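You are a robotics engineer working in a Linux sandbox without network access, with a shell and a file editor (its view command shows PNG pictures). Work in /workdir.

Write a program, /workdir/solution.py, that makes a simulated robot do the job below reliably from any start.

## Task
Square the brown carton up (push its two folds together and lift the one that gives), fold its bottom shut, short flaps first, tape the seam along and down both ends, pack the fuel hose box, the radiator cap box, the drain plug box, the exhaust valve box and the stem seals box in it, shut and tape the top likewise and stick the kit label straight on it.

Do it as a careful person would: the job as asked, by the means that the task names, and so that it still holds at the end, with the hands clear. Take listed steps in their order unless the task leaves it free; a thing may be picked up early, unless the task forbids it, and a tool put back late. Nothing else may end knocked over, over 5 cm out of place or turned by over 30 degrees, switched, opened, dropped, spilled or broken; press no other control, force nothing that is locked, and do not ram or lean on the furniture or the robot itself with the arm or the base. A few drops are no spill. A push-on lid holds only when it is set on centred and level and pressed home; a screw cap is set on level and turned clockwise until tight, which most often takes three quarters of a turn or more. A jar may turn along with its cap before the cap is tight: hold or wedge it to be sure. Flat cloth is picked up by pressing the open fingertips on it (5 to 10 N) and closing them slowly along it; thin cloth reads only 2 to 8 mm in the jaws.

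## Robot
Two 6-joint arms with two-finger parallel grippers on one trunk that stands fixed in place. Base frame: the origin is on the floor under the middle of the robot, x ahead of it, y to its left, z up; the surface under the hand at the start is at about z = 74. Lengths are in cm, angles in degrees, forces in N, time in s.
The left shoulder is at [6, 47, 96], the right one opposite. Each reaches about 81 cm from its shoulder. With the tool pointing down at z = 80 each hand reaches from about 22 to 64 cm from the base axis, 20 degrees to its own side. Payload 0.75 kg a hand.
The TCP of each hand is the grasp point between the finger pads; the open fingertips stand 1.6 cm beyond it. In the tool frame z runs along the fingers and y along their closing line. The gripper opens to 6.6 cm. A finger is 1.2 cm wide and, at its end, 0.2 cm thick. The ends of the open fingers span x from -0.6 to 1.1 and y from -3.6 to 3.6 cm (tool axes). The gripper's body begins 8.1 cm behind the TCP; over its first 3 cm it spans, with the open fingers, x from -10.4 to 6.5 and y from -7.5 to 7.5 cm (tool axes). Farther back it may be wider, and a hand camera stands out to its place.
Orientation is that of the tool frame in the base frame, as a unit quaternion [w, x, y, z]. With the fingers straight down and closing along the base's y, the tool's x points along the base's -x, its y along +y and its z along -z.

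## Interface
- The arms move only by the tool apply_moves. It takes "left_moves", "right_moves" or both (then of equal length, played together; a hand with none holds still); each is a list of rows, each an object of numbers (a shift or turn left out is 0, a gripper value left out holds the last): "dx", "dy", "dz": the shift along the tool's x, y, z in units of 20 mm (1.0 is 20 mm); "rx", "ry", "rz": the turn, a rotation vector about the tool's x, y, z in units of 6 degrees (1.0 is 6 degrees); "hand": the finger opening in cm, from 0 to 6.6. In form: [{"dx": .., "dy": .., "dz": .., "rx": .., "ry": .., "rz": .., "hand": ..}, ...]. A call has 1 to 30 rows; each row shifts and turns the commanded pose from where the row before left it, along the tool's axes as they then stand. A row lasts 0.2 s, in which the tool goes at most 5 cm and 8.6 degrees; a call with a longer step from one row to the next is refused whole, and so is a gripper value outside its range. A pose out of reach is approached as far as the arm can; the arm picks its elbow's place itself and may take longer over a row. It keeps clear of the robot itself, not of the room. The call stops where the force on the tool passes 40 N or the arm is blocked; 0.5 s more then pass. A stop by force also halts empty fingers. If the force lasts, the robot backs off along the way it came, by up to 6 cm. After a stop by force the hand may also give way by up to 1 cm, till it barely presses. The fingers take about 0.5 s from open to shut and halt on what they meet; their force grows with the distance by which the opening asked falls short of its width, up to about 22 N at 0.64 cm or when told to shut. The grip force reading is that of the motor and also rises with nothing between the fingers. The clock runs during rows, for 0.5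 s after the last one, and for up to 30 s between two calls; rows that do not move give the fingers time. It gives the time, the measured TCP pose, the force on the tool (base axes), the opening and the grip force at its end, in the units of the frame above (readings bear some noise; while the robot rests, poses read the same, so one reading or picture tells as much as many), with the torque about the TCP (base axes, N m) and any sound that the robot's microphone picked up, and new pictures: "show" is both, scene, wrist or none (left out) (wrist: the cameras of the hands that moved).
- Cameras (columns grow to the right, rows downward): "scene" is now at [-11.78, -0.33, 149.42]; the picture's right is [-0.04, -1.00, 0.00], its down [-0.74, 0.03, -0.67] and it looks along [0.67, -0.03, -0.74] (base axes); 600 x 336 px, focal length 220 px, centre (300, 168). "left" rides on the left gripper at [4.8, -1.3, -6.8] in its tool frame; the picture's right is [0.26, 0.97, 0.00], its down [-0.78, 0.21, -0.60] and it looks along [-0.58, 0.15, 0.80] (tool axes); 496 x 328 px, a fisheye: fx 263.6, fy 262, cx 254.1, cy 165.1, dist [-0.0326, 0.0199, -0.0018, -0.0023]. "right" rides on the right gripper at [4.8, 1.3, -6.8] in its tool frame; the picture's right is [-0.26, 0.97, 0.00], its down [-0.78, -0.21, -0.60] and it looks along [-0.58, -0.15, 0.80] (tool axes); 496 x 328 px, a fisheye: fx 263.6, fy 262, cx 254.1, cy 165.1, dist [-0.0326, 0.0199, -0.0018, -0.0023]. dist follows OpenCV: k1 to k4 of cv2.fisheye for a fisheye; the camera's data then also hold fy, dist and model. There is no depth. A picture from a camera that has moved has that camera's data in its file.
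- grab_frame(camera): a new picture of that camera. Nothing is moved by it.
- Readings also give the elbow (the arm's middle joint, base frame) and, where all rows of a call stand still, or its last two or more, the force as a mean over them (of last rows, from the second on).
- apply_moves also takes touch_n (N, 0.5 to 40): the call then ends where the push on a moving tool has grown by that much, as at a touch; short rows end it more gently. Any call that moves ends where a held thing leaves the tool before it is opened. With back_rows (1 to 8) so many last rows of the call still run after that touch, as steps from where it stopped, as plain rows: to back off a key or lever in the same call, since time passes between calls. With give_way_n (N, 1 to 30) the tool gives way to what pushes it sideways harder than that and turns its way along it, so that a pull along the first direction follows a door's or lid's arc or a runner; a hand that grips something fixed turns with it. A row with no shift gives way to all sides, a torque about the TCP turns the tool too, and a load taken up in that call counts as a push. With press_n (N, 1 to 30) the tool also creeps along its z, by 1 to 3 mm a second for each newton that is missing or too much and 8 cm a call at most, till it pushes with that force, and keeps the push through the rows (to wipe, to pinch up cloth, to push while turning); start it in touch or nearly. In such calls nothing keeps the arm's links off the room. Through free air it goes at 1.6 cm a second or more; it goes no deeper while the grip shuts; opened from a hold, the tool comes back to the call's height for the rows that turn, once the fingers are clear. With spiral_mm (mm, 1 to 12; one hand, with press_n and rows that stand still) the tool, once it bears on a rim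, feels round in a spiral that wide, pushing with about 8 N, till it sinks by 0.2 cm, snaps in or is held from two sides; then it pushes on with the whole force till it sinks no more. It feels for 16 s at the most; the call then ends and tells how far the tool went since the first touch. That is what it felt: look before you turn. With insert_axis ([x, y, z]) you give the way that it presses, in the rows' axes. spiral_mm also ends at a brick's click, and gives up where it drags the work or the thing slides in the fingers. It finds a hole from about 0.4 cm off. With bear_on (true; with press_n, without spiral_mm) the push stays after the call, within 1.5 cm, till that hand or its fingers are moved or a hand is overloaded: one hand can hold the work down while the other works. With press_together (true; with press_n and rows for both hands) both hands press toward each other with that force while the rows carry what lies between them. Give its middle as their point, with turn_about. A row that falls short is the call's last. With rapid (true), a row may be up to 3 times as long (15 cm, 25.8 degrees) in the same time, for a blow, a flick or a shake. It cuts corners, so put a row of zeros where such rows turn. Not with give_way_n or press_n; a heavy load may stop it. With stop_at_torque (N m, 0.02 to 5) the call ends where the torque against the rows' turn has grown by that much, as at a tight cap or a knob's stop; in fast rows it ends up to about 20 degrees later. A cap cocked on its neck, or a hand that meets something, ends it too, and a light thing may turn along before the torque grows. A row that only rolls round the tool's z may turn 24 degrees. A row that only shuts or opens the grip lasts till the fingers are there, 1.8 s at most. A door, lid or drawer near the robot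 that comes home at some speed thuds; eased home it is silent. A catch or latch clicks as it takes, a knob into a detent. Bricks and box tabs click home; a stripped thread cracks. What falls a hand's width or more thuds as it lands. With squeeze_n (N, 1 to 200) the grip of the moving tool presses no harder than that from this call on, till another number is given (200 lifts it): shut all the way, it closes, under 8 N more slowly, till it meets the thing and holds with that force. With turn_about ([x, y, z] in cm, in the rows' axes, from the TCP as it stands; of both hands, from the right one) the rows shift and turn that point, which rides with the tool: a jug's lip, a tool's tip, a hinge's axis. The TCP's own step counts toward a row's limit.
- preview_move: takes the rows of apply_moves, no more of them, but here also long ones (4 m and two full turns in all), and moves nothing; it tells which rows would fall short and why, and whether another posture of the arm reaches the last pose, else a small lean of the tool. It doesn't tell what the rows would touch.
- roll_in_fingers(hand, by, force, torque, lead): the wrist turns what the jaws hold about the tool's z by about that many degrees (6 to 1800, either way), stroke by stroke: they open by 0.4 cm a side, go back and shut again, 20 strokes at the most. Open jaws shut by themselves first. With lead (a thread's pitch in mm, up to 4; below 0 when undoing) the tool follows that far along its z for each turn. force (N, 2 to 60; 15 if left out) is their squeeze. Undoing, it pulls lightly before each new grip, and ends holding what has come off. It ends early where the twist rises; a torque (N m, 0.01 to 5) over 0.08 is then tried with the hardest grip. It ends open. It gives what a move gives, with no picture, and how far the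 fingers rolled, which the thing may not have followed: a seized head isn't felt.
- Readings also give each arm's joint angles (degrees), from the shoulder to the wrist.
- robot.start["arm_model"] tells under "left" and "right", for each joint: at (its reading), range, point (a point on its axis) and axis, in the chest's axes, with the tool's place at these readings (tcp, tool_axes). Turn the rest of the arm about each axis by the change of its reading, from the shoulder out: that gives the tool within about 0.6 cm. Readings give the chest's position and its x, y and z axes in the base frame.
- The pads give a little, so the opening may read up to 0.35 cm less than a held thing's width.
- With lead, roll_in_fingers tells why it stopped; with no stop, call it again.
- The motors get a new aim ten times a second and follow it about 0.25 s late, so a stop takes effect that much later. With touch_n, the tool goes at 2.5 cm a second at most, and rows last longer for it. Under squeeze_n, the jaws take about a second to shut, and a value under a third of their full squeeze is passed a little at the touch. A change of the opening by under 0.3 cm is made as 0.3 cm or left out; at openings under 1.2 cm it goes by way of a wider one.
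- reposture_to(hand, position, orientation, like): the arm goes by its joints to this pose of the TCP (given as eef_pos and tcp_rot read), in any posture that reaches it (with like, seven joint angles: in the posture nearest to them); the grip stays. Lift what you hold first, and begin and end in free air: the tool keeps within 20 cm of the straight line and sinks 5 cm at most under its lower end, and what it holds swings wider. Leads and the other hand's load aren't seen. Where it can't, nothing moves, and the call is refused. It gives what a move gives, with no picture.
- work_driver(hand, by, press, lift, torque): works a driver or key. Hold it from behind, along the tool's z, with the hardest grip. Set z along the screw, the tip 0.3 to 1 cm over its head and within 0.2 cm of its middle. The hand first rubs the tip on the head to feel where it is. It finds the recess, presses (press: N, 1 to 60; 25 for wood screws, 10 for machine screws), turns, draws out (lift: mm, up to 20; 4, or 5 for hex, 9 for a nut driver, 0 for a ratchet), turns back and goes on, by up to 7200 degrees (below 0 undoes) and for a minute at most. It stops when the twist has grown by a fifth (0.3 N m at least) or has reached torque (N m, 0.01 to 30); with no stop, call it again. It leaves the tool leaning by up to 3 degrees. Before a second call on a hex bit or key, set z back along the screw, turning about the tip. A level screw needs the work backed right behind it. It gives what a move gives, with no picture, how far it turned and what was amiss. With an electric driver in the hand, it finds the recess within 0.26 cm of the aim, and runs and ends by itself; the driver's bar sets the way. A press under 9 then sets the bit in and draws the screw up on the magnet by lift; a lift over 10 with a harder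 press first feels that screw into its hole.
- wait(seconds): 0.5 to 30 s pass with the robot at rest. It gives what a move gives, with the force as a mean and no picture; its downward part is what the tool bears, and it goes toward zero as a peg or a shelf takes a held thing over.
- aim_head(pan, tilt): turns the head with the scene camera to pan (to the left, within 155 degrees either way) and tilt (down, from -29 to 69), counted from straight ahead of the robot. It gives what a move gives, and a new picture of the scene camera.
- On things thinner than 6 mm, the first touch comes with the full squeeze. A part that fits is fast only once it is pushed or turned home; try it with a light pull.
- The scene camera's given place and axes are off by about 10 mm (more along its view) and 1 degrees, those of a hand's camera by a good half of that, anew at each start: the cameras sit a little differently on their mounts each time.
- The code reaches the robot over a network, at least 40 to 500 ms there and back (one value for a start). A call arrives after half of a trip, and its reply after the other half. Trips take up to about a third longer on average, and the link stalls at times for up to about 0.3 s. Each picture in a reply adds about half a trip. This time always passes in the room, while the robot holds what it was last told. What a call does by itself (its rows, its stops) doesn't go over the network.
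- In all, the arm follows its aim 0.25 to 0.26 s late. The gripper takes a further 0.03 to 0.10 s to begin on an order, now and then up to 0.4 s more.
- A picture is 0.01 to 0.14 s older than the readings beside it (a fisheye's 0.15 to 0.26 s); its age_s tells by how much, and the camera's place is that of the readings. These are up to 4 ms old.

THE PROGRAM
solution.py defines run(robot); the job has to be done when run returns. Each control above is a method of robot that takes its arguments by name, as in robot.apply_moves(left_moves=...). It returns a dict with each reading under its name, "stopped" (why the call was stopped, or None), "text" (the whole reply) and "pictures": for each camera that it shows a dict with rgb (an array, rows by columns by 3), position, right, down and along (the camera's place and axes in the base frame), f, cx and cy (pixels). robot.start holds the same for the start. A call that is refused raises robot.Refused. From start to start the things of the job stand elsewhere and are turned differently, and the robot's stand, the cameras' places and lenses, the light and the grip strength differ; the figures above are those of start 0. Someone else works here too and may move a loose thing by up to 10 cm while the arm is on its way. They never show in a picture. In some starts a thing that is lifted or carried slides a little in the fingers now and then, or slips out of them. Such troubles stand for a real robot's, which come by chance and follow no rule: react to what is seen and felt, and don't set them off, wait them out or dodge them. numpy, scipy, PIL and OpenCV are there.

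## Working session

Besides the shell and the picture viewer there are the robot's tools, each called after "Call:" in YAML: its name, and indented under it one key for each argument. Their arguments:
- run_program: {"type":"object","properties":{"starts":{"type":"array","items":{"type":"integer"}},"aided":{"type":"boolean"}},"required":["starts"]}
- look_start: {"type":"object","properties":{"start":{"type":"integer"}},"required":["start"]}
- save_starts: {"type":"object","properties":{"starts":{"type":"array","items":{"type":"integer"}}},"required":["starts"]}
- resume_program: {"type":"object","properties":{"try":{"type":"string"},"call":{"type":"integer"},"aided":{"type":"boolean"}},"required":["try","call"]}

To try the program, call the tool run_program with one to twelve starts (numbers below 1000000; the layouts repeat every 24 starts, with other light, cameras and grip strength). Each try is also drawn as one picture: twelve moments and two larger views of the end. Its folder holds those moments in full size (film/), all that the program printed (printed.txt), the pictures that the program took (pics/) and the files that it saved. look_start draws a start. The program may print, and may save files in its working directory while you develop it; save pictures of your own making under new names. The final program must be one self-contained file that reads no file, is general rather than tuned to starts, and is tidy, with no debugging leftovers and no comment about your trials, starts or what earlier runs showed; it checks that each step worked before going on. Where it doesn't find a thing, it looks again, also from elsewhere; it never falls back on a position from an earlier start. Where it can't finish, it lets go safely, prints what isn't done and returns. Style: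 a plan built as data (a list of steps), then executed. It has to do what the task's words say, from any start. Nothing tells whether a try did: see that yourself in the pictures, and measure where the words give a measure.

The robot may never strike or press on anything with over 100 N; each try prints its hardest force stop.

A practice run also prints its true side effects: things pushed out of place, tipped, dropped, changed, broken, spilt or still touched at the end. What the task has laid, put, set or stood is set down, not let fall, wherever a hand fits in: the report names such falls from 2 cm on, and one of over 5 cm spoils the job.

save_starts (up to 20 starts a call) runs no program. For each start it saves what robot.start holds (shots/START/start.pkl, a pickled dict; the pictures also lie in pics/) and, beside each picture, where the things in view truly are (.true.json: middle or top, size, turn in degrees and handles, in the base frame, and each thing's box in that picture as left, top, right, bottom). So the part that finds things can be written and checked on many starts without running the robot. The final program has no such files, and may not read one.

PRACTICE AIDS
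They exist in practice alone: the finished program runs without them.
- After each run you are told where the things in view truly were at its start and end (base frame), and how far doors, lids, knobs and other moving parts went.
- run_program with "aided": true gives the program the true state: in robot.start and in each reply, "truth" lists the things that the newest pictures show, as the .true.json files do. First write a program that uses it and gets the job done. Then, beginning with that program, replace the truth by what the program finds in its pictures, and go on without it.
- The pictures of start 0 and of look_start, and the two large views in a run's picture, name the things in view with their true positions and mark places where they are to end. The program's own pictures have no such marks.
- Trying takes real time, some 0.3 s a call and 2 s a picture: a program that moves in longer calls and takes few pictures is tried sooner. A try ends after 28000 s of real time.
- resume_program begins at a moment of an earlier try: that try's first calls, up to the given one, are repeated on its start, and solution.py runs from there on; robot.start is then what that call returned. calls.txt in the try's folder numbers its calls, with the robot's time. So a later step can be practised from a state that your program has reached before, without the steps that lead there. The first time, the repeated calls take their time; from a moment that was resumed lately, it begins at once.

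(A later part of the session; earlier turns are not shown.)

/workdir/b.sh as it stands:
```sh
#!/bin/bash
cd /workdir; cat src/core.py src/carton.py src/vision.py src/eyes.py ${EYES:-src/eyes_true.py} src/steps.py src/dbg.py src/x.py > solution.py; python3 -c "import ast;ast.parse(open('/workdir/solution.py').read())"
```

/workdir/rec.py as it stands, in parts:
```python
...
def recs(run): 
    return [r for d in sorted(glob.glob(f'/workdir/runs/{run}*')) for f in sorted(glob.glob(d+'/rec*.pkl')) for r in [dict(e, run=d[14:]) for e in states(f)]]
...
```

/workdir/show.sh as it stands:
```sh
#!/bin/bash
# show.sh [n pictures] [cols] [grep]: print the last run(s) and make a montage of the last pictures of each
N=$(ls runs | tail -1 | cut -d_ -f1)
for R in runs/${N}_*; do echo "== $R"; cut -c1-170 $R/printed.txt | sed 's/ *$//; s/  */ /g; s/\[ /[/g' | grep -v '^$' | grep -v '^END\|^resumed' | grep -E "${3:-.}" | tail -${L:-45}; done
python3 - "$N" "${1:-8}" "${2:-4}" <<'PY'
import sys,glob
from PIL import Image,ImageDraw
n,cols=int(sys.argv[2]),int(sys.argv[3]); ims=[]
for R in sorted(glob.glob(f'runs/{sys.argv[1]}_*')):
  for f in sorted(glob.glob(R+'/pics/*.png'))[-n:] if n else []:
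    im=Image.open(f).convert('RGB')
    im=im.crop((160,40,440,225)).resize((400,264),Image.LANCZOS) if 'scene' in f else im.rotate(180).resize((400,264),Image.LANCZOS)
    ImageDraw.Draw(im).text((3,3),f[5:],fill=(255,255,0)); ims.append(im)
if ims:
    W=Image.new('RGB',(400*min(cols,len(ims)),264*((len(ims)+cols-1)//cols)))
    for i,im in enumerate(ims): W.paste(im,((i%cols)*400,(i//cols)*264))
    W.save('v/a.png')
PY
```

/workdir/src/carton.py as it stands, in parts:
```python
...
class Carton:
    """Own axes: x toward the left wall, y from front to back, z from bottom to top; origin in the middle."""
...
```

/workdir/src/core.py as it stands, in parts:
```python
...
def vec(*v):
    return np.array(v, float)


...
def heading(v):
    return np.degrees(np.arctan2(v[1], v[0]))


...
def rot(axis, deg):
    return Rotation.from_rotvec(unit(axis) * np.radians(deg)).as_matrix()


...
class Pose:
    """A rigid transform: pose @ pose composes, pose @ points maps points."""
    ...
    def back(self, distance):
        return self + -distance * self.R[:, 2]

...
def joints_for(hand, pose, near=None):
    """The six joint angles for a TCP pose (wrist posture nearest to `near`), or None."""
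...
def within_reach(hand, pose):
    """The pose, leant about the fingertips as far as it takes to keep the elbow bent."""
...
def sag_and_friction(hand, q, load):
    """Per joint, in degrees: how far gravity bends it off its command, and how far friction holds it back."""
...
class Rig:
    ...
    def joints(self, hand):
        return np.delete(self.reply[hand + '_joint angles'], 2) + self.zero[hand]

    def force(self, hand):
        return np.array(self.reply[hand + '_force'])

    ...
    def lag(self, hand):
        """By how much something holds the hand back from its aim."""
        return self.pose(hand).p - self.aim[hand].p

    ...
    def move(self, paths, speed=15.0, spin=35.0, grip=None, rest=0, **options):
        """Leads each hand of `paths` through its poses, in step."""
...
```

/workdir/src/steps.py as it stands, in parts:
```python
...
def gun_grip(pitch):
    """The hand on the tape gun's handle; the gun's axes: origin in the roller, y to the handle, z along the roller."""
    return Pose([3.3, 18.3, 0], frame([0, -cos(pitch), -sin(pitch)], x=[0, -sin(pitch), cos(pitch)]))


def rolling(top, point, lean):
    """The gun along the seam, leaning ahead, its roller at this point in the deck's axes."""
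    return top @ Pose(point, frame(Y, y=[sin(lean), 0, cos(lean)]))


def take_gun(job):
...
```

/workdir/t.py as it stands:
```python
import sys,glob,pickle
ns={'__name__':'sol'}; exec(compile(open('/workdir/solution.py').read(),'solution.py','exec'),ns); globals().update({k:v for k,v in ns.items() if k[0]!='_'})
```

```bash
cd /workdir && sed -n '1374,1375p;1393p' solution.py; f(){ cut -c1-190 runs/$1/printed.txt | sed 's/ *$//; s/  */ /g; s/\[ /[/g' | sed -n "/^@$2 /,/^@$3 /p"; }; grep '^@' runs/112_start0/printed.txt | tr '\n' ';' | cut -c1-600; echo; grep -n -B14 -A6 "call 281" runs/112_start0/printed.txt | cut -c1-200 | sed 's/  */ /g'; echo ====; grep -n -B6 -A6 "call 560" runs/112_start5/printed.txt | cut -c1-220 | sed 's/  */ /g'; echo ===; sed -n '/10 turn_for/,$p' runs/112_start1/printed.txt | cut -c1-220 | sed 's/  */ /g' | grep -v "^@.*fold\|^@.*hold" | head -50
```

```text
        stroke(job, [(-ROLLER_AT_WALL, 0, z) for z in (-4.9, -0.9)], X, -33, 1.5)
        carry_gun(job, (-14, 3, -20))
        carry_gun(job, (18, -3, 35), (24, 1, 20), (22, 10, 0))
@40 t78 0 survey;@104 t215 withdrawn;@122 t260 1 make_room;@130 t274 2 slide_flat;@142 t300 2 break_open;@151 t322 2 stand_up;@161 t341 2 true_up;@171 t358 3 turn_for_taping;@180 t376 3 fold_short_flaps;@184 t386 3 push_long_flaps;@190 t400 3 hold_seam;@197 t424 3 take_gun;@230 t456 3 tape_far_end;@257 t494 3 tape_along_seam;@293 t541 withdrawn;@294 t541 3 turn_for_taping;@294 t541 3 fold_short_flaps;@299 t550 3 push_long_flaps;@332 t620 withdrawn;@353 t663 withdrawn;@368 t698 withdrawn;@383 t734 withdrawn;

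39- T: p [34.8 -7.7 87.6] yaw 138 tilt 180 sq 86 B[] T[] 
40- T: p [34.6 -7.5 87.6] yaw 137 tilt 180 sq 88 B[r102 l101] T[] 
41-@180 t376 3 fold_short_flaps
42- T: p [34.7 -7.8 87.6] yaw 142 tilt 180 sq 88 B[f90 b90 l90] T[f3] 
43-@184 t386 3 push_long_flaps
44- T: p [34.5 -8. 87.6] yaw 142 tilt 180 sq 88 B[f90 b90 l90] T[f5 b-2] 
45-@190 t400 3 hold_seam
46- EYE near_gun [ 1. 0.2 -0. -0.1] 0.73
47-@197 t424 3 take_gun
48- tape [-13.6 0.6 -5.5] e[ 0.2 -0.5] ln-30 c[-0.2 0.8] lag 1.3 |rrr| [-13.7 -0.1 -4.9] e[ 0.2 -0.3] ln-27 c[-0.2 0.8] lag 1.1 |rrr| [-13.7 -0.1 -4.6] e[ 0. -0.6] ln-27 c[-0.2 0.8] lag 1
49-@230 t456 3 tape_far_end
50- tape r [-11.1 0.3 1.5] e[-0.5 0.1] ln5 c[0.7 0.4] lag 1.5 |rrrr [-2.6 -0.5 1.4] e[-0.4 0.1] ln5 c[0.7 1.1] lag 1.4 |rrr [3.4 0.9 1.4] e[-0.2 0.1] ln5 c[0.7 0.9] lag 1.4 |rrrr
51-@257 t494 3 tape_along_seam
52- tape r [13.7 0.9 -2.7] e[-0.4 -0.4] ln49 c[1.5 0.8] lag 0.9 |rr
53: !! stop at call 281 row 4 (right hand): the force on the tool passed its limit at 40
54-TROUBLE tape_near_end:1393 carry_gun:1303 a move was stopped: stopped in row 4 (right hand): the force on the tool passed its limit at 40 N (the reading
55- escape:305 r e [-0.2 0.1 0.2] F [-4 14 -1] w2.2 heard: snap 
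56- !! stop at call 288 row 17 (right hand): the arm was blocked (hand on the other arm)
57- cmd [ 34.4 -9.4 114.1] [ 35.4 -11. 114.4] [ 36.2 -12.7 114.8] [ 37. -14.3 115.3] [ 37.6 -15.9 115.7] was [8.22, 6.9, 109.4] is [29.99, -6.5, 110.32] [0.5, 0.5, -3.1] 3.9
58-TROUBLE withdraw:1664 unwind:311 a move was stopped: stopped in row 17 (right hand): the arm was blocked (hand on the other arm); the commanded
59- escape:305 r e [ 0.5 0.1 -0.8] F [ 1 -4 -29] w2.3 
====
98-@466 t960 10 take_gun
99- tape Sr [-13.6 1.1 -4.8] e[-0. -0.9] ln-26 c[-0.2 -0.5] lag 1.4 rr [-13.7 0. -4.2] e[-0.1 -0.5] ln-26 c[-0.2 -0.5] lag 1.4 |rr
100-@496 t990 10 tape_far_end
101- tape r [-9.4 0.8 1.4] e[-0.3 -0.3] ln5 c[ 0.1 -0.6] lag 1.5 r|rrrr [-2.7 0.3 1.4] e[-0.1 -0.2] ln4 c[ 0.2 -0.2] lag 1.6 |rrrr| [-2. -0.1 1.4] e[-0.2 -0.2] ln3 c[ 0.2 -0.2] lag 1.8 |rrr [ 3. -0.2 1.4] e[-0.3
102-@530 t1043 10 tape_along_seam
103- tape r [13.6 1.1 -0.6] e[0. 0.4] ln53 c[ 0.6 -0.2] lag 1.0 [13.8 0.1 -1.1] e[-0.7 -0.1] ln53 c[ 0.6 -0.2] lag 0.9 |rr
104: !! stop at call 560 row 5 (right hand): the arm was blocked; the commanded pose is n
105- cmd [13.3 12.1 97.9] [13.6 11.5 99.2] [ 13.9 11. 100.4] [ 14.2 10.5 101.7] [ 13.9 11. 103.7] was [12.68, 12.71, 92.98] is [13.46, 11.19, 90.65] [1.5, -6.2, -1.7] 1.6
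106-TROUBLE tape_near_end:1393 carry_gun:1303 a move was stopped: stopped in row 5 (right hand): the arm was blocked; the commanded pose is now the measured
107- escape:305 r e [-0.2 -0. -0.4] F [-2 10 -4] w2.2 heard: snap 
108- !! stop at call 567 row 17 (right hand): the arm was blocked; the commanded pose is 
109- cmd [ 33.3 -9. 106.6] [ 34.3 -10.5 107. ] [ 35.2 -12.1 107.5] [ 36. -13.6 108.1] [ 36.7 -15.2 108.7] was [9.21, 9.3, 102.33] is [29.17, -7.82, 104.21] [-3.0, -4.6, -4.1] 4.1
110-TROUBLE withdraw:1664 unwind:311 a move was stopped: stopped in row 17 (right hand): the arm was blocked; the commanded pose is now the measure
===
@420 t840 10 turn_for_taping
 T: p [35.8 -8. 79.2] yaw 137 tilt 0 sq 89 B[r90 l90] T[f-23 r-20 b-24 l-19] EYE [-0.9 0.5 1.2 0.7 0.5 6.1 6.8 2.6 -3.8] 109.05
 T: p [35.2 -7.7 79.2] yaw 137 tilt 0 sq 89 B[r90 l90] T[f-23 r86 b-24 l50] EYE [-0.9 0.6 1.2 0.4 0.5 6.9 0.8 2.2 9.6] 145.41
 T: p [37.4 -6. 79.2] yaw 146 tilt 0 sq 89 B[b90 l90] T[f-23 r90 b90 l95] EYE [-1.2 0.5 1.2 1. -0. 4. -1.1 -0.1 -2.6] 47.41
 T: p [37.4 -6. 79.2] yaw 146 tilt 0 sq 89 B[f90 l90] T[f90 r90 b90 l90] EYE [-1.2 0.2 1.2 0.7 1.4 3.6 0. 2.8 0. ] 51.44
 T: p [37.4 -6. 79.2] yaw 146 tilt 0 sq 89 B[f90 b90 l90] T[f88 b88 l90] EYE [-1.2 0.5 1.2 1.3 1.1 3.9 0. 3.2 0. ] 54.0
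@454 t934 10 take_gun
 !! stop at call 465 row 3 (right hand): the arm was blocked; the commanded pose is n
 cmd [ 60.4 -21.2 98.4] [ 59.7 -20.5 98.4] [ 59.1 -20.2 98.3] [ 58.4 -19.8 98.3] was [60.09, -21.42, 92.99] is [59.01, -21.48, 89.4] [-4.3, -1.2, -3.3] 1.5
 tape Sr
TROUBLE tape_far_end:1374 stroke:1879 stroke:1338 press:321 a move was stopped: stopped in row 3 (right hand): the arm was blocked; the commanded pose is now the measured
 escape:305 r e [ 0.1 -0. -0.2] F [ 8 2 -4] w2.2 heard: snap 
 T: p [37.8 -6.6 79.2] yaw 146 tilt 0 sq 89 B[b90] T[f52 r88 b53 l88] EYE [-1.1 0.3 1.2 1.2 2.1 -0.9 23.5 1.4 1. ] 96.62
 T: p [37.8 -6.6 79.2] yaw 146 tilt 0 sq 89 B[b90] T[f52 r88 b53 l88] EYE [-1.1 0.3 1.2 1.1 1.9 -0.8 23.4 1. 1.3] 93.76
@487 t993 withdrawn
 T: p [37.8 -6.6 79.2] yaw 146 tilt 0 sq 89 B[b90] T[f52 r88 b53 l88] EYE [-1.1 0.3 1.2 1.1 1.9 -0.9 23.4 0.9 1.3] 92.62
@488 t993 10 turn_for_taping
 T: p [37.8 -6.6 79.2] yaw 146 tilt 0 sq 89 B[f90 b90] T[f90 r90 b90 l90] EYE [-1.2 0.2 1.2 0.7 1.6 2.1 0. 2.1 0. ] 60.14
 T: p [37.8 -6.6 79.2] yaw 146 tilt 0 sq 89 B[f90 b90 l90] T[f90 b90 l90] EYE [-1.2 0.5 1.2 1.1 1.5 2.2 0. 1.1 0. ] 49.51
@506 t1049 10 take_gun
 tape r [-13.7 0.3 -4.9] e[ 0.5 -0.7] ln-25 c[-1.7 -2.2] lag 1.5 r [-13.6 -0.5 -4.3] e[ 0.8 -0.1] ln-25 c[-1.8 -2.2] lag 1.4 Sr|Srr
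 !! stop at call 534 row 4 (right hand): the force on the tool passed its limit at 40
TROUBLE tape_far_end:1375 carry_gun:1303 a move was stopped: stopped in row 4 (right hand): the force on the tool passed its limit at 40 N (the reading
 T: p [38.3 -7.5 79.2] yaw 146 tilt 0 sq 89 B[b90] T[f52 r88 b53 l88] EYE [-1. 0.3 1.2 1.2 1.7 -1. 22.8 1.2 -2.5] 104.56
 T: p [38.3 -7.5 79.2] yaw 146 tilt 0 sq 89 B[b90] T[f52 r88 b53 l88] EYE [-1. 0.3 1.2 1.3 1.7 -1.1 23. 0.9 -2.5] 103.73
@556 t1124 withdrawn
 T: p [38.3 -7.5 79.2] yaw 146 tilt 0 sq 89 B[b90] T[f52 r88 b53 l88] EYE [-1. 0.3 1.2 1.3 1.6 -0.8 23. 0.5 -1.9] 106.53
@557 t1124 10 turn_for_taping
 T: p [38.3 -7.6 79.2] yaw 146 tilt 0 sq 89 B[f90 b90] T[f90 r90 b90 l90] EYE [-1. 0.2 1.2 0.7 0.7 3.8 0. -1.8 0. ] 67.76
 T: p [38.4 -7.6 79.2] yaw 146 tilt 0 sq 89 B[f90 b90 l90] T[f90 b90 l90] EYE [-1.2 0.5 1.2 1.1 1.2 2.9 0. -4. 0. ] 62.89
@575 t1181 10 take_gun
 tape SrSr [-13.7 0.3 -5.2] e[ 1. -0.4] ln-25 c[-2.9 -2. ] lag 1.4 Sr [-13.5 -1. -4.5] e[ 0.7 -0. ] ln-25 c[-2.9 -2. ] lag 1.4 |rr
 !! stop at call 604 row 4 (right hand): the arm was blocked; the commanded pose is n
 cmd [ 62.2 -22.7 100.3] [ 60.9 -22.2 103.4] [ 60.1 -22. 104.4] [ 59.3 -21.7 105.3] [ 58.6 -21.5 106.2] was [62.22, -22.69, 98.42] is [60.76, -22.5, 93.65] [-10.2, -1.6, -4.6] 1.4
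TROUBLE tape_far_end:1375 carry_gun:1303 a move was stopped: stopped in row 4 (right hand): the arm was blocked; the commanded pose is now the measured
 escape:305 r e [ 0.4 -0.2 0.2] F [ 5 1 -6] w2.2 heard: snap 
 T: p [39. -8.5 79.2] yaw 145 tilt 0 sq 89 B[b90] T[f52 r88 b53 l88] EYE [-1. 0.3 1.2 1.3 1.4 -1.2 22.6 1.8 -5.8] 101.92
 T: p [39. -8.5 79.2] yaw 145 tilt 0 sq 89 B[b90] T[f52 r88 b53 l88] EYE [-1. 0.3 1.2 1.3 1.4 -1.2 22.6 1.3 -5.1] 103.4
@626 t1258 withdrawn
GAVE UP
END call 626 
```

```bash
cd /workdir && cat > tm.py <<'E'
from rec import *
for run in sorted(glob.glob('runs/112_*')+glob.glob('runs/109_start[27]')):
    out=[];last={}
    for r in recs(run[5:]):
        if r['kind']=='held_gun' and r['who'] in('tape_far_end','tape_near_end'):
            q=np.delete(r['reply']['right_joint angles'],2); s=sag_and_friction('right',q,1)[0]
            k=(r['who'][5:8],r['n']//45)
            if out and out[-1][0]==r['who'][5:8] and r['n']-out[-1][1]<20: out.pop()
            out.append((r['who'][5:8],r['n'],round(s[1],2),round(s[2],2),q[1:3].round(),np.round(r['reply']['right_eef_pos'])))
    print(run[5:]); [print('  ',*o) for o in out]
E
python3 tm.py; grep -n "UPPER_ARM\b.*=\|JOINT_RANGE =\|SHOULDER =" src/core.py | head -3
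```

```text
109_start2
   far 205 1.87 0.79 [20. 81.] [ 56. -24. 107.]
   nea 273 1.73 0.7 [ 19. 100.] [ 17.   3. 101.]
   far 492 1.74 0.74 [ 16. 102.] [ 53. -24.  99.]
   nea 549 2.05 0.66 [42. 79.] [16.  9. 92.]
109_start7
   far 193 1.85 0.78 [20. 81.] [ 56. -25. 107.]
   nea 262 1.8 0.69 [24. 96.] [19.  4. 99.]
   far 506 1.93 0.73 [27. 88.] [ 57. -24.  98.]
   nea 571 1.97 0.64 [38. 87.] [18.  7. 93.]
112_start0
   far 225 1.99 0.75 [32. 61.] [ 55. -23. 103.]
   nea 276 2.02 0.71 [40. 52.] [ 14.   7. 105.]
112_start1
   far 197 1.97 0.76 [29. 67.] [ 56. -24. 102.]
   nea 247 2.06 0.71 [42. 48.] [ 15.   8. 106.]
   far 462 2.26 0.75 [50. 45.] [ 61. -21.  94.]
   far 530 2.17 0.74 [43. 56.] [ 59. -21.  95.]
   far 600 2.2 0.75 [44. 55.] [ 60. -21.  95.]
112_start3
   far 216 1.83 0.77 [20. 85.] [ 54. -24. 103.]
   nea 275 1.84 0.74 [24. 81.] [ 15.   6. 107.]
112_start4
   far 205 2.04 0.75 [35. 59.] [ 57. -24. 101.]
   nea 266 1.96 0.72 [34. 64.] [ 14.   6. 105.]
   far 527 1.76 0.66 [ 22. 104.] [ 53. -26.  94.]
   nea 578 2.03 0.69 [39. 74.] [15.  8. 97.]
112_start5
   far 220 1.89 0.78 [21. 87.] [ 56. -23. 104.]
   nea 271 1.87 0.75 [24. 86.] [ 13.   7. 104.]
   far 491 1.79 0.69 [ 21. 104.] [ 54. -25.  95.]
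   nea 555 2.12 0.71 [42. 70.] [15. 11. 96.]
112_start6
   far 188 1.88 0.75 [23. 87.] [ 55. -23. 100.]
   nea 238 1.89 0.74 [26. 83.] [ 11.   8. 105.]
   far 456 1.8 0.68 [ 23. 102.] [ 53. -24.  93.]
   nea 508 2.08 0.7 [39. 75.] [13. 11. 97.]
119:SHOULDER = {'left': vec(6, 47, 96), 'right': vec(6, -47, 96)}
121:UPPER_ARM, FOREARM, WRIST_TO_TCP, CRANK = 30.585, 30.0, 19.98, 11.227
122:JOINT_RANGE = np.array([[-175, 175], [-104, 70], [16, 178], [-175, 175], [-105, 126], [-175, 175]], float)
```

```bash
cd /workdir && cat > tm.py <<'E'
from rec import *
for run in sorted(glob.glob('runs/112_*')+glob.glob('runs/109_start[27]')):
    out=[]
    for r in recs(run[5:]):
        if r['kind']=='held_gun':
            if out and out[-1][0]==r['who'][5:6] and r['n']-out[-1][1]<20: continue
            out.append((r['who'][5:6],r['n'],round(heading(-r['res'].R[1:,2]))))
    print(run[5:],*[f'{a}{c}' for a,b,c in out])
for p in (25,35,46,56,66,76):
  for hd in (138,143,148):
    o=[]
    for z in (92.7,84.3):
      top=Pose([35.5,-8,z],rot(Z,hd))
      for pts in ([((-17,0,2),-15),((-16,0,-3),-25),((-15.6,0,-4.9),-33),((-12.5,0,-.9),-33)],[((-11,0,0),8),((11,0,0),8),((14.5,0,4),15)],[((15,0,3),55),((15.1,0,-4.7),55),((18,0,-3),35),((24,0,1),20),((22,0,10),0)]):
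        Q=[joints_for('right',within_reach('right',rolling(top,*a)@gun_grip(p))) for a in pts]
        o.append('%.2f/%3.0f'%(max(sag_and_friction('right',q,1)[0][1] for q in Q),min(map(joint_room,Q))))
      o.append(str((rolling(top,(15.1,0,-4.7),55)@gun_grip(p)).back(20).p.round()))
    print(p,hd,*o)
E
python3 tm.py
```

```text
109_start2 f54 f55 a54 a55 n54 n55 t55 f54 f56 a53 a55 n54 t52
109_start7 f53 f54 a53 a55 n55 n58 f53 a53 a54 n55 n56 t52
112_start0 f36 f37 a36 a37 n35
112_start1 f37 a36 a37 n36 t37 f37 f34 f37 f37 f39
112_start3 f50 f52 a49 a51 n52 n55 t51
112_start4 f35 a37 a40 n38 t40 f52 a51 a54 n52 t48
112_start5 f54 f60 a59 a61 n59 t60 f54 f55 a54 a56 n54
112_start6 f53 a52 a55 n55 t56 f53 f54 a52 a56 n55 t52
25 138 2.03/ 29 1.91/ 20 2.20/ 17 [ -2.  15. 112.] 2.04/ 31 1.89/ 44 2.24/ 10 [ -2.  15. 103.]
25 143 2.15/ 18 1.85/ 26 2.15/ 17 [ -4.  11. 112.] 2.15/ 23 1.82/ 48 2.20/  9 [ -4.  11. 103.]
25 148 2.19/ 19 1.77/ 35 2.07/ 18 [ -5.   8. 112.] 2.25/ 14 1.76/ 52 2.08/ 20 [ -5.   8. 103.]
35 138 1.96/ 40 1.84/ 37 2.20/ 17 [ -3.  11. 111.] 1.98/ 36 1.82/ 53 2.24/  9 [ -3.  11. 102.]
35 143 2.08/ 33 1.76/ 44 2.12/ 18 [ -5.   8. 111.] 2.09/ 29 1.75/ 57 2.13/ 19 [ -5.   8. 102.]
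35 148 2.20/ 21 1.70/ 51 2.00/ 31 [ -6.   4. 111.] 2.20/ 22 1.71/ 61 2.02/ 27 [ -6.   4. 102.]
46 138 1.89/ 46 1.76/ 53 2.16/ 19 [ -4.   8. 109.] 1.93/ 40 1.76/ 58 2.18/ 19 [ -4.   8. 101.]
46 143 2.01/ 39 1.68/ 59 2.04/ 32 [ -5.   4. 109.] 2.04/ 34 1.68/ 62 2.07/ 26 [ -5.   4. 101.]
46 148 2.12/ 32 1.64/ 65 1.93/ 39 [ -6.   1. 109.] 2.14/ 28 1.66/ 65 1.96/ 32 [ -6.   1. 101.]
56 138 1.85/ 49 1.70/ 63 2.10/ 31 [ -3.   5. 108.] 1.89/ 41 1.71/ 61 2.13/ 24 [-3.  5. 99.]
56 143 1.96/ 43 1.62/ 67 1.99/ 37 [ -4.   1. 108.] 2.00/ 36 1.64/ 65 2.03/ 30 [-4.  1. 99.]
56 148 2.07/ 37 1.60/ 71 1.87/ 43 [ -5.  -2. 108.] 2.10/ 31 1.63/ 63 1.92/ 35 [-5. -2. 99.]
66 138 1.81/ 51 1.66/ 66 2.05/ 36 [ -3.   2. 106.] 1.87/ 42 1.68/ 32 2.09/ 28 [-3.  2. 97.]
66 143 1.92/ 46 1.58/ 69 1.94/ 41 [ -3.  -2. 106.] 1.97/ 37 1.61/ 49 1.99/ 33 [-3. -2. 97.]
66 148 2.03/ 40 1.57/ 67 1.83/ 47 [ -4.  -5. 106.] 2.07/ 33 1.61/ 56 1.89/ 37 [-4. -5. 97.]
76 138 1.80/ 52 1.63/ 44 2.02/ 39 [ -1.  -1. 104.] 1.86/ 41 1.67/  8 2.07/ 30 [-1. -1. 96.]
76 143 1.90/ 47 1.56/ 55 1.91/ 44 [ -2.  -4. 104.] 1.96/ 37 1.60/ 19 1.97/ 34 [-2. -4. 96.]
76 148 2.01/ 42 1.56/ 60 1.81/ 49 [ -2.  -7. 104.] 2.06/ 33 1.62/ 28 1.87/ 38 [-2. -7. 96.]
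```

```bash
cd /workdir && cat > src/x.py <<'E'
UNTIL = '1 '
def extra(job):
    rig = job.rig
    job.carton = Carton(Pose([35.5, -8, 87.6], rot(Z, 140) @ rot(X, 180)))
    take_gun(job)
    def say(t):
        q = rig.joints('right') - rig.zero['right']; c = joints_for('right', rig.sent['right'], q)
        print(t, 'm%.2f' % sag_and_friction('right', q, 1)[0][1], q[1:3], 'err', (q - c)[1:3], 'dz %.1f' % (rig.sent['right'].p[2] - rig.reply['right_eef_pos'][2]), 'lag', rig.lag('right'), 'F', rig.force('right').round())
    def go(t, pose, speed):
        try: rig.move({'right': pose}, speed=speed); say(t)
        except Trouble as e: say(t + ' STOP')
    for hd, x in ((143, 35.5), (146, 37.4), (150, 39)):
        at = rolling(Pose([x, -6, 84.3], rot(Z, hd)), (-15.6, 0, -3), -33) @ gun_grip(36)
        for speed in (1.4, 4, 8):
            go('to', at + 3 * Z, 6); go('down', at, 3)
            go(f'up {speed}', at + 5 * Z, speed)
            go('down', at, 3)
            go(f'in {speed}', at + vec(-4, -2, 0), speed)
E
./b.sh
```

```text
(no output)
```

Call:
resume_program:
  try: "112_start1"
  call: 40

```text
start 1: the program ran to its end; ended at 224 s after 60 calls; force stops 0; side effects: kit tape gun is still touched; picture: runs/113_start1/film.png
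truly, at the start (base frame, cm): fuel hose box middle [43.6, 32.1, 76.0], turned -37.0 degrees; brown carton inside top [41.0, -3.5, 82.8], turned -104.0 degrees; radiator cap box middle [38.1, 45.1, 76.0], turned 112.0 degrees; drain plug box middle [34.7, 22.9, 75.3], turned 1.0 degrees; exhaust valve box middle [52.3, 15.8, 75.4], turned 106.0 degrees; stem seals box middle [31.3, 31.8, 75.1], turned 11.0 degrees; kit label middle [55.9, -44.1, 81.5], turned -66.0 degrees; brown carton back wall middle [41.4, -21.1, 75.2], turned to 178.0 degrees (shut 90.0, open 0.0); brown carton back bottom flap middle [32.2, -18.8, 75.2], turned to 0.0 degrees (shut 90.0, open 0.0); brown carton front bottom flap middle [36.3, -2.3, 74.2], turned to 0.0 degrees (shut 90.0, open 0.0); brown carton back top flap middle [50.5, -23.3, 75.2], turned to 0.0 degrees (shut 90.0, open 0.0); brown carton left wall middle [46.2, -1.1, 74.9], turned to 2.0 degrees (shut 90.0, open 0.0); brown carton left bottom flap middle [37.5, 1.0, 74.9], turned to 0.0 degrees (shut 90.0, open 0.0); brown carton front top flap middle [54.5, -6.8, 74.2], turned to 0.0 degrees (shut 90.0, open 0.0); brown carton left top flap middle [54.9, -3.3, 74.9], turned to 0.0 degrees (shut 90.0, open 0.0); red tape gun middle [37.1, -47.2, 76.9], turned 70.0 degrees
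truly, at the end (base frame, cm): fuel hose box middle [43.6, 32.1, 76.0], turned -37.0 degrees; brown carton inside top [41.0, -3.5, 82.8], turned -104.0 degrees; radiator cap box middle [38.1, 45.1, 76.0], turned 112.0 degrees; drain plug box middle [34.7, 22.9, 75.3], turned 1.0 degrees; exhaust valve box middle [52.3, 15.8, 75.4], turned 106.0 degrees; stem seals box middle [31.3, 31.8, 75.1], turned 11.0 degrees; kit label middle [55.9, -44.1, 81.5], turned -66.0 degrees; red tape gun middle [57.8, -21.8, 86.5], turned 150.0 degrees; brown carton back top flap middle [50.5, -23.2, 75.1], turned to 0.4 degrees (shut 90.0, open 0.0); label feeder middle [58.3, -43.0, 77.7], turned -66.0 degrees; brown carton front top flap middle [54.5, -6.7, 74.2], turned to 0.0 degrees (shut 90.0, open 0.0); brown carton back wall middle [41.4, -21.0, 75.2], turned to 178.0 degrees (shut 90.0, open 0.0); leaflet middle [77.1, -5.6, 87.3], turned -84.0 degrees; brown carton left top flap middle [54.9, -3.2, 74.9], turned to 0.0 degrees (shut 90.0, open 0.0); brown carton left wall middle [46.2, -1.1, 74.9], turned to 2.0 degrees (shut 90.0, open 0.0); brown carton back bottom flap middle [32.3, -18.8, 75.2], turned to 0.0 degrees (shut 90.0, open 0.0)
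truly, parts that move: brown carton back wall turns from 90 (shut) to 0 (open) degrees: 178 at the start, 178 to 178 on the way, 178 at the end; brown carton back bottom flap turns from 90 (shut) to 0 (open) degrees: 0 at the start, 0 to 0 on the way, 0 at the end; brown carton front bottom flap turns from 90 (shut) to 0 (open) degrees: 0 at the start, 0 to 0 on the way, 0 at the end; brown carton back top flap turns from 90 (shut) to 0 (open) degrees: 0 at the start, 0 to 0.4 on the way, 0.4 at the end; brown carton left wall turns from 90 (shut) to 0 (open) degrees: 2 at the start, 2 to 2 on the way, 2 at the end; brown carton left bottom flap turns from 90 (shut) to 0 (open) degrees: 0 at the start, 0 to 0 on the way, 0 at the end; brown carton front top flap turns from 90 (shut) to 0 (open) degrees: 0 at the start, 0 to 0 on the way, 0 at the end; brown carton left top flap turns from 90 (shut) to 0 (open) degrees: 0 at the start, 0 to 0 on the way, 0 at the end
```

```bash
cd /workdir && grep -m1 '^@' runs/112_start1/printed.txt; L=90 ./show.sh 0 | cut -c1-150
```

```text
@40 t83 0 survey
== runs/113_start1
to m2.09 [37.8 61.2] err [0.5 1.9] dz 1.8 lag [0.1 -0.2 -0.2] F [-10. -1. -6.]
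down m2.10 [39.5 64.2] err [0.8 0.1] dz 1.1 lag [-0. -0.2 -0.3] F [2. 1. -2.]
up 1.4 m2.10 [37.9 57.2] err [3.9 0.7] dz 4.3 lag [0.3 -0.2 -0.1] F [-1. 0. -8.]
down m2.10 [39.4 64.2] err [0.7 0.1] dz 1.1 lag [0.1 -0.4 -0.2] F [2. 0. -3.]
in 1.4 m1.91 [30.7 79.7] err [3.3 -0. ] dz 3.2 lag [0. -0.2 -0.2] F [9. 1. -3.]
to m2.10 [38.4 60.4] err [1.1 1.1] dz 1.8 lag [0.2 -0.1 -0.2] F [-10. -3. -6.]
down m2.10 [39.6 64.1] err [0.9 0. ] dz 1.1 lag [-0.1 -0. -0.3] F [2. 2. -1.]
up 4 m2.10 [37.9 57.2] err [3.9 0.7] dz 4.4 lag [0.2 0. -0.1] F [-1. 0. -7.]
down m2.11 [40. 63.1] err [1.3 -1. ] dz 1.0 lag [0. -0. -0.2] F [3. 1. -3.]
in 4 m1.91 [30.9 79.4] err [3.5 -0.3] dz 3.1 lag [0.1 -0.2 -0.2] F [9. 1. -5.]
to m2.10 [38.3 60.6] err [1. 1.3] dz 1.9 lag [0.2 -0.2 -0.3] F [-10. -2. -6.]
down m2.10 [39.7 63.9] err [1. -0.2] dz 1.2 lag [0. -0.1 -0.3] F [2. 0. -2.]
up 8 m2.10 [38. 57.] err [4. 0.5] dz 4.3 lag [0.2 0. -0.1] F [-0. 0. -7.]
down m2.10 [39.7 64. ] err [1. -0.1] dz 1.1 lag [-0. -0. -0.3] F [2. -0. -3.]
in 8 m1.92 [31.2 79.2] err [3.8 -0.5] dz 3.3 lag [0.1 0. -0.4] F [9. 1. -5.]
to m2.25 [49.4 40.2] err [1.2 1.1] dz 2.0 lag [0.2 -0.1 -0.3] F [-12. -2. -6.]
down m2.25 [49.8 45.1] err [1.2 -0.4] dz 1.4 lag [0. 0. -0.4] F [3. 1. -1.]
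up 1.4 m2.26 [50.3 34.2] err [1.7 -0.4] dz 1.7 lag [0.2 0.1 -0.1] F [-12. -2. -7.]
down m2.26 [50.1 44.8] err [1.5 -0.7] dz 1.4 lag [0. 0.1 -0.4] F [3. 1. -1.]
in 1.4 m2.06 [38.5 66.3] err [3.8 -0.2] dz 3.7 lag [0.1 -0.2 -0.3] F [11. 1. -5.]
to m2.26 [49.7 39.6] err [1.5 0.5] dz 1.9 lag [0.2 -0.1 -0.2] F [-13. -3. -6.]
down m2.25 [49.8 45.3] err [1.2 -0.2] dz 1.4 lag [0.1 -0.1 -0.4] F [3. 0. -1.]
up 4 m2.26 [49.9 35.4] err [1.3 0.8] dz 2.0 lag [0.2 -0. -0.3] F [-13. -2. -6.]
down m2.25 [49.6 46.8] err [1. 1.3] dz 1.9 lag [-0.2 -0. -1. ] F [5. 0. -3.]
in 4 m2.06 [38.4 66.3] err [3.7 -0.2] dz 3.7 lag [0. -0. -0.3] F [10. 2. -4.]
to m2.25 [49.4 39.6] err [1.2 0.5] dz 1.7 lag [0.1 -0.2 0. ] F [-12. -2. -6.]
down m2.25 [49.7 45.2] err [1.1 -0.3] dz 1.3 lag [0. -0.1 -0.3] F [2. -1. -2.]
up 8 m2.26 [50. 35.9] err [1.4 1.3] dz 2.3 lag [0.2 -0.1 -0.6] F [-10. -2. -7.]
down m2.25 [49.7 46.4] err [1.1 0.9] dz 1.8 lag [-0.2 0.1 -0.9] F [-0. -0. -4.]
 !! stop at call 77 row 3 (right hand): the arm was blocked; the commanded pose is n
 cmd [60.9 -22. 95.7] [59.6 -22.9 98.4] [58.2 -23.6 98.2] [56.9 -24.2 98. ] was [60.67, -22.15, 93.84] is [57.67, -23.87, 89.46] [-8.5, -1.6, -0.4] 1.
in 8 STOP m2.13 [46.6 61. ] err [2.2 0.4] dz 2.5 lag [0. -0. -0.] F [-6. 0. -3.]
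to m2.35 [53.5 33.2] err [1.1 1. ] dz 1.9 lag [0.1 -0.2 -0.1] F [-13. -2. -6.]
down m2.35 [54.7 36.8] err [0.9 0.4] dz 1.5 lag [0. -0.2 -0.4] F [3. 0. -1.]
up 1.4 m2.33 [50.4 34.5] err [3.7 0.2] dz 4.5 lag [0. 0. 0.6] F [15. 4. -2.]
down m2.35 [54.7 37. ] err [0.9 1. ] dz 1.8 lag [-0.1 -0.1 -0.5] F [-13. -2. -6.]
in 1.4 m2.21 [48.2 48. ] err [3.6 0.2] dz 3.9 lag [0.1 -0.2 -0.2] F [12. 2. -4.]
to m2.35 [53.6 33.2] err [1.2 1. ] dz 2.0 lag [0.1 -0.1 -0.1] F [-13. -3. -6.]
down m2.35 [54.6 37.3] err [0.8 0.9] dz 1.5 lag [-0.1 -0.1 -0.4] F [3. 1. -1.]
up 4 m2.32 [50.1 36.3] err [3.4 2. ] dz 5.1 lag [-0. -0.1 -0. ] F [0. 1. -8.]
down m2.35 [54.2 38. ] err [0.4 2. ] dz 1.8 lag [-0.2 -0. -0.5] F [-13. -3. -5.]
 !! stop at call 89 row 6 (right hand): the arm was blocked; the commanded pose is n
 cmd [62. -21.3 98.7] [61.4 -21.7 98.6] [60.8 -22. 98.5] [60.1 -22.3 98.4] [59.5 -22.6 98.4] was [63.19, -20.58, 94.17] is [59.36, -22.53, 90.08] [-9.
in 4 m2.20 [48. 48.5] err [3.4 1.6] dz 4.3 lag [-0.1 -0.1 -0.2] F [3. 1. -6.]
to m2.34 [53.3 33.5] err [0.9 1.3] dz 1.9 lag [0. -0.3 0. ] F [-12. -2. -5.]
down m2.35 [55.2 36.6] err [1.4 0.2] dz 1.9 lag [-0.1 -0.1 -0.8] F [-11. -2. -5.]
 !! stop at call 95 row 4 (right hand): the arm was blocked; the commanded pose is n
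 cmd [63.3 -20.3 95.7] [63.2 -20.4 100.1] [63.1 -20.4 101.5] [63.1 -20.4 103.1] [63. -20.4 104.7] was [63.22, -20.67, 93.84] is [63.43, -20.69, 94.66]
up 8 m2.33 [50.7 35.7] err [4. 0.8] dz 5.1 lag [0. -0.1 -0.4] F [-1. -0. -7.]
down m2.35 [54.6 37.3] err [0.8 1.3] dz 1.8 lag [-0.1 -0.2 -0.5] F [-12. -1. -5.]
in 8 m2.22 [50.7 47. ] err [6.1 -0.8] dz 5.8 lag [0.1 -0.2 -2.1] F [20. 4. -7.]
DONE
```

```bash
cd /workdir && echo > src/x.py; c(){ cut -c1-190 | sed 's/ *$//; s/  */ /g; s/\[ /[/g'; }; sed -n '/3 check_tape/,$p' runs/112_start3/printed.txt | c | head -42; echo ===; grep -B9 -A4 "not held shut" runs/112_start4/printed.txt | c
```

```text
@298 t610 3 check_tape
 T: p [35.1 -10.1 87.6] yaw 144 tilt 180 sq 88 B[f90 r94 b90 l99] T[]
 T: p [35.3 -5.6 82.9] yaw 137 tilt 90 sq 88 B[r92 b90 l97] T[b16]
@311 t645 4 roll_over
 T: p [35.3 -5.6 82.9] yaw 137 tilt 90 sq 88 B[r92 b90 l97] T[b16]
 T: p [34.7 -3.8 79.2] yaw 136 tilt 0 sq 88 B[l95] T[b16]
@321 t672 4 roll_over
 T: p [34.7 -3.8 79.2] yaw 136 tilt 0 sq 88 B[f90] T[b16]
 T: p [34.8 -3.7 79.2] yaw 136 tilt 0 sq 88 B[] T[f-26 b-28]
@326 t686 4 spread_flaps long
 T: p [34.8 -3.7 79.2] yaw 136 tilt 0 sq 88 B[l95] T[f-26 b-28] EYE [0.4 0.4 0.3 0.2 1.9 39.7 2.4 0.6 0.1] 119.76
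 T: p [34.5 -3.4 79.2] yaw 136 tilt 0 sq 88 B[] T[f-26 r-30 b-28 l-30]
@331 t700 4 spread_flaps short
 T: p [34.5 -3.4 79.2] yaw 136 tilt 0 sq 88 B[r91 b90] T[r-30 b-28]
@349 t741 5 pack drain plug box
 !! stop at call 355 row 3 (left hand): the held thing left the tool; the commanded p
TROUBLE pack:1503 take_box:991 the held thing slipped out
 T: p [34.5 -3.4 79.2] yaw 136 tilt 0 sq 88 B[] T[f-26 r-30 b-28 l-30]
@365 t773 withdrawn
 EYE box exhaust v [-0.4 0.7 -0.1 0.4] 0.94
 T: p [34.5 -3.4 79.2] yaw 136 tilt 0 sq 88 B[r91 b90] T[r-30 b-28]
@383 t817 6 pack exhaust valve box
 T: p [34.5 -3.4 79.2] yaw 136 tilt 0 sq 88 B[r90 b90] T[r-30 b-28]
@401 t858 7 pack fuel hose box
 T: p [34.7 -3.5 79.2] yaw 136 tilt 0 sq 88 B[] T[f-26 r-30 b-28 l-30]
 EYE box radiator [1.1 -1. 0.4 -89.8] 0.33
@419 t893 8 pack radiator cap box
 T: p [34.5 -3.4 79.2] yaw 135 tilt 0 sq 88 B[r90 b90] T[r-30 b-28]
@437 t932 9 pack stem seals box
 T: p [34.5 -3.4 79.2] yaw 135 tilt 0 sq 88 B[] T[f-26 r-30 b-28 l-30] EYE [0.5 0.2 0.3 0.4 -0.6 3. 8.5 0.4 36.9] 87.76
 T: p [34.5 -3.4 79.2] yaw 135 tilt 0 sq 88 B[r90 l90] T[f-26 r-30 b-28 l-30] EYE [0.6 0.2 0.3 0.3 -0.2 4. 10.1 0.5 48.1] 69.04
TROUBLE turn_for_taping:1232 take_short_flaps:1218 the short flaps were missed
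 T: p [34.7 -3.6 79.2] yaw 135 tilt 0 sq 88 B[] T[f-26 r-17 b-28 l-30] EYE [0.3 0.5 0.3 0.2 0.9 3.6 2.4 0.4 49.7] 97.25
 T: p [34.7 -3.6 79.2] yaw 135 tilt 0 sq 88 B[] T[f-26 r-17 b-28 l-30] EYE [0.3 0.4 0.3 0.2 1.3 3.4 3.5 0.4 50.2] 99.09
@452 t958 withdrawn
 T: p [34.7 -3.6 79.2] yaw 135 tilt 0 sq 88 B[] T[f-26 r-17 b-28 l-30] EYE [0.3 0.4 0.3 0.1 1.4 3.2 3.7 0.4 50.2] 98.16
 T: p [34.7 -3.6 79.2] yaw 135 tilt 0 sq 88 B[r90 l90] T[f-26 r-17 b-28 l-30] EYE [0.4 0.4 0.3 0.2 1.5 3.7 4.4 0.2 50.9] 81.11
TROUBLE turn_for_taping:1232 take_short_flaps:1218 the short flaps were missed
 T: p [38.1 -7.2 79.2] yaw 135 tilt 0 sq 88 B[b90] T[r4 b-28 l-30] EYE [0.3 0.5 0.3 0.1 1.1 0. 2.1 1.4 38.1] 122.71
 T: p [38.1 -7.2 79.2] yaw 135 tilt 0 sq 88 B[b90] T[r4 b-28 l-30] EYE [0.3 0.4 0.3 0.1 1. 0. 2.3 1.3 37.8] 123.52
@467 t986 withdrawn
 T: p [38.1 -7.2 79.2] yaw 135 tilt 0 sq 88 B[b90] T[r4 b-28 l-30] EYE [0.3 0.4 0.3 0.1 1. 0. 2.2 1.4 38.1] 124.21
===
 T: p [35.4 -7.7 79.2] yaw 137 tilt 0 sq 88 B[r90 l90] T[f-25 r-20 b-27 l-20] EYE [0. -0.1 0.5 1.3 1.2 0.6 2.3 -0.1 29.5] 125.41
@424 t922 10 turn_for_taping
 T: p [35.4 -7.7 79.2] yaw 137 tilt 0 sq 88 B[r90 l90] T[f-25 r-20 b-27 l-20] EYE [0.1 -0.1 0.5 1.1 0.9 1.4 1.7 -0.1 30.5] 185.22
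 T: p [34.9 -7.5 79.2] yaw 136 tilt 0 sq 88 B[r90 l90] T[f-25 r97 b-27 l53]
@436 t947 10 fold_short_flaps
 T: p [34.9 -7.5 79.2] yaw 136 tilt 0 sq 88 B[b90 l90] T[f-25 r97 b90 l95] EYE [0.1 -0.2 0.5 0.9 -0.5 1. -0.6 -118.8 -1.2] 128.92
 T: p [34.9 -7.5 79.2] yaw 136 tilt 0 sq 88 B[f90 b90] T[f90 r97 b90 l90] EYE [0.1 -0.1 0.5 0.8 1. 1.5 22.8 -119. 4.6] 118.66
@448 t981 10 fold_long_top_flaps
 T: p [34.9 -7.6 79.2] yaw 136 tilt 0 sq 88 B[f90 b90 l90] T[f90 b90 l90] EYE [0.2 -0. 0.5 0.5 1.6 0.9 0. -107.1 28.8] 87.02
TROUBLE hold_seam:1649 the long flaps are not held shut
 T: p [35. -7.6 79.2] yaw 136 tilt 0 sq 88 B[r90] T[f53 r97 b53 l89] EYE [0. -0. 0.6 0.8 2. -2. -9. -69.8 0.2] 112.04
 T: p [35. -7.6 79.2] yaw 136 tilt 0 sq 88 B[r90] T[f53 r97 b53 l89] EYE [0. -0. 0.6 0.8 2. -2.1 -8.8 -69.8 0.9] 109.75
@463 t1017 withdrawn
 T: p [35. -7.6 79.2] yaw 136 tilt 0 sq 88 B[r90] T[f53 r97 b53 l89] EYE [0. -0.1 0.6 0.8 1.9 -2.1 -9. -69.8 1.1] 108.79
```

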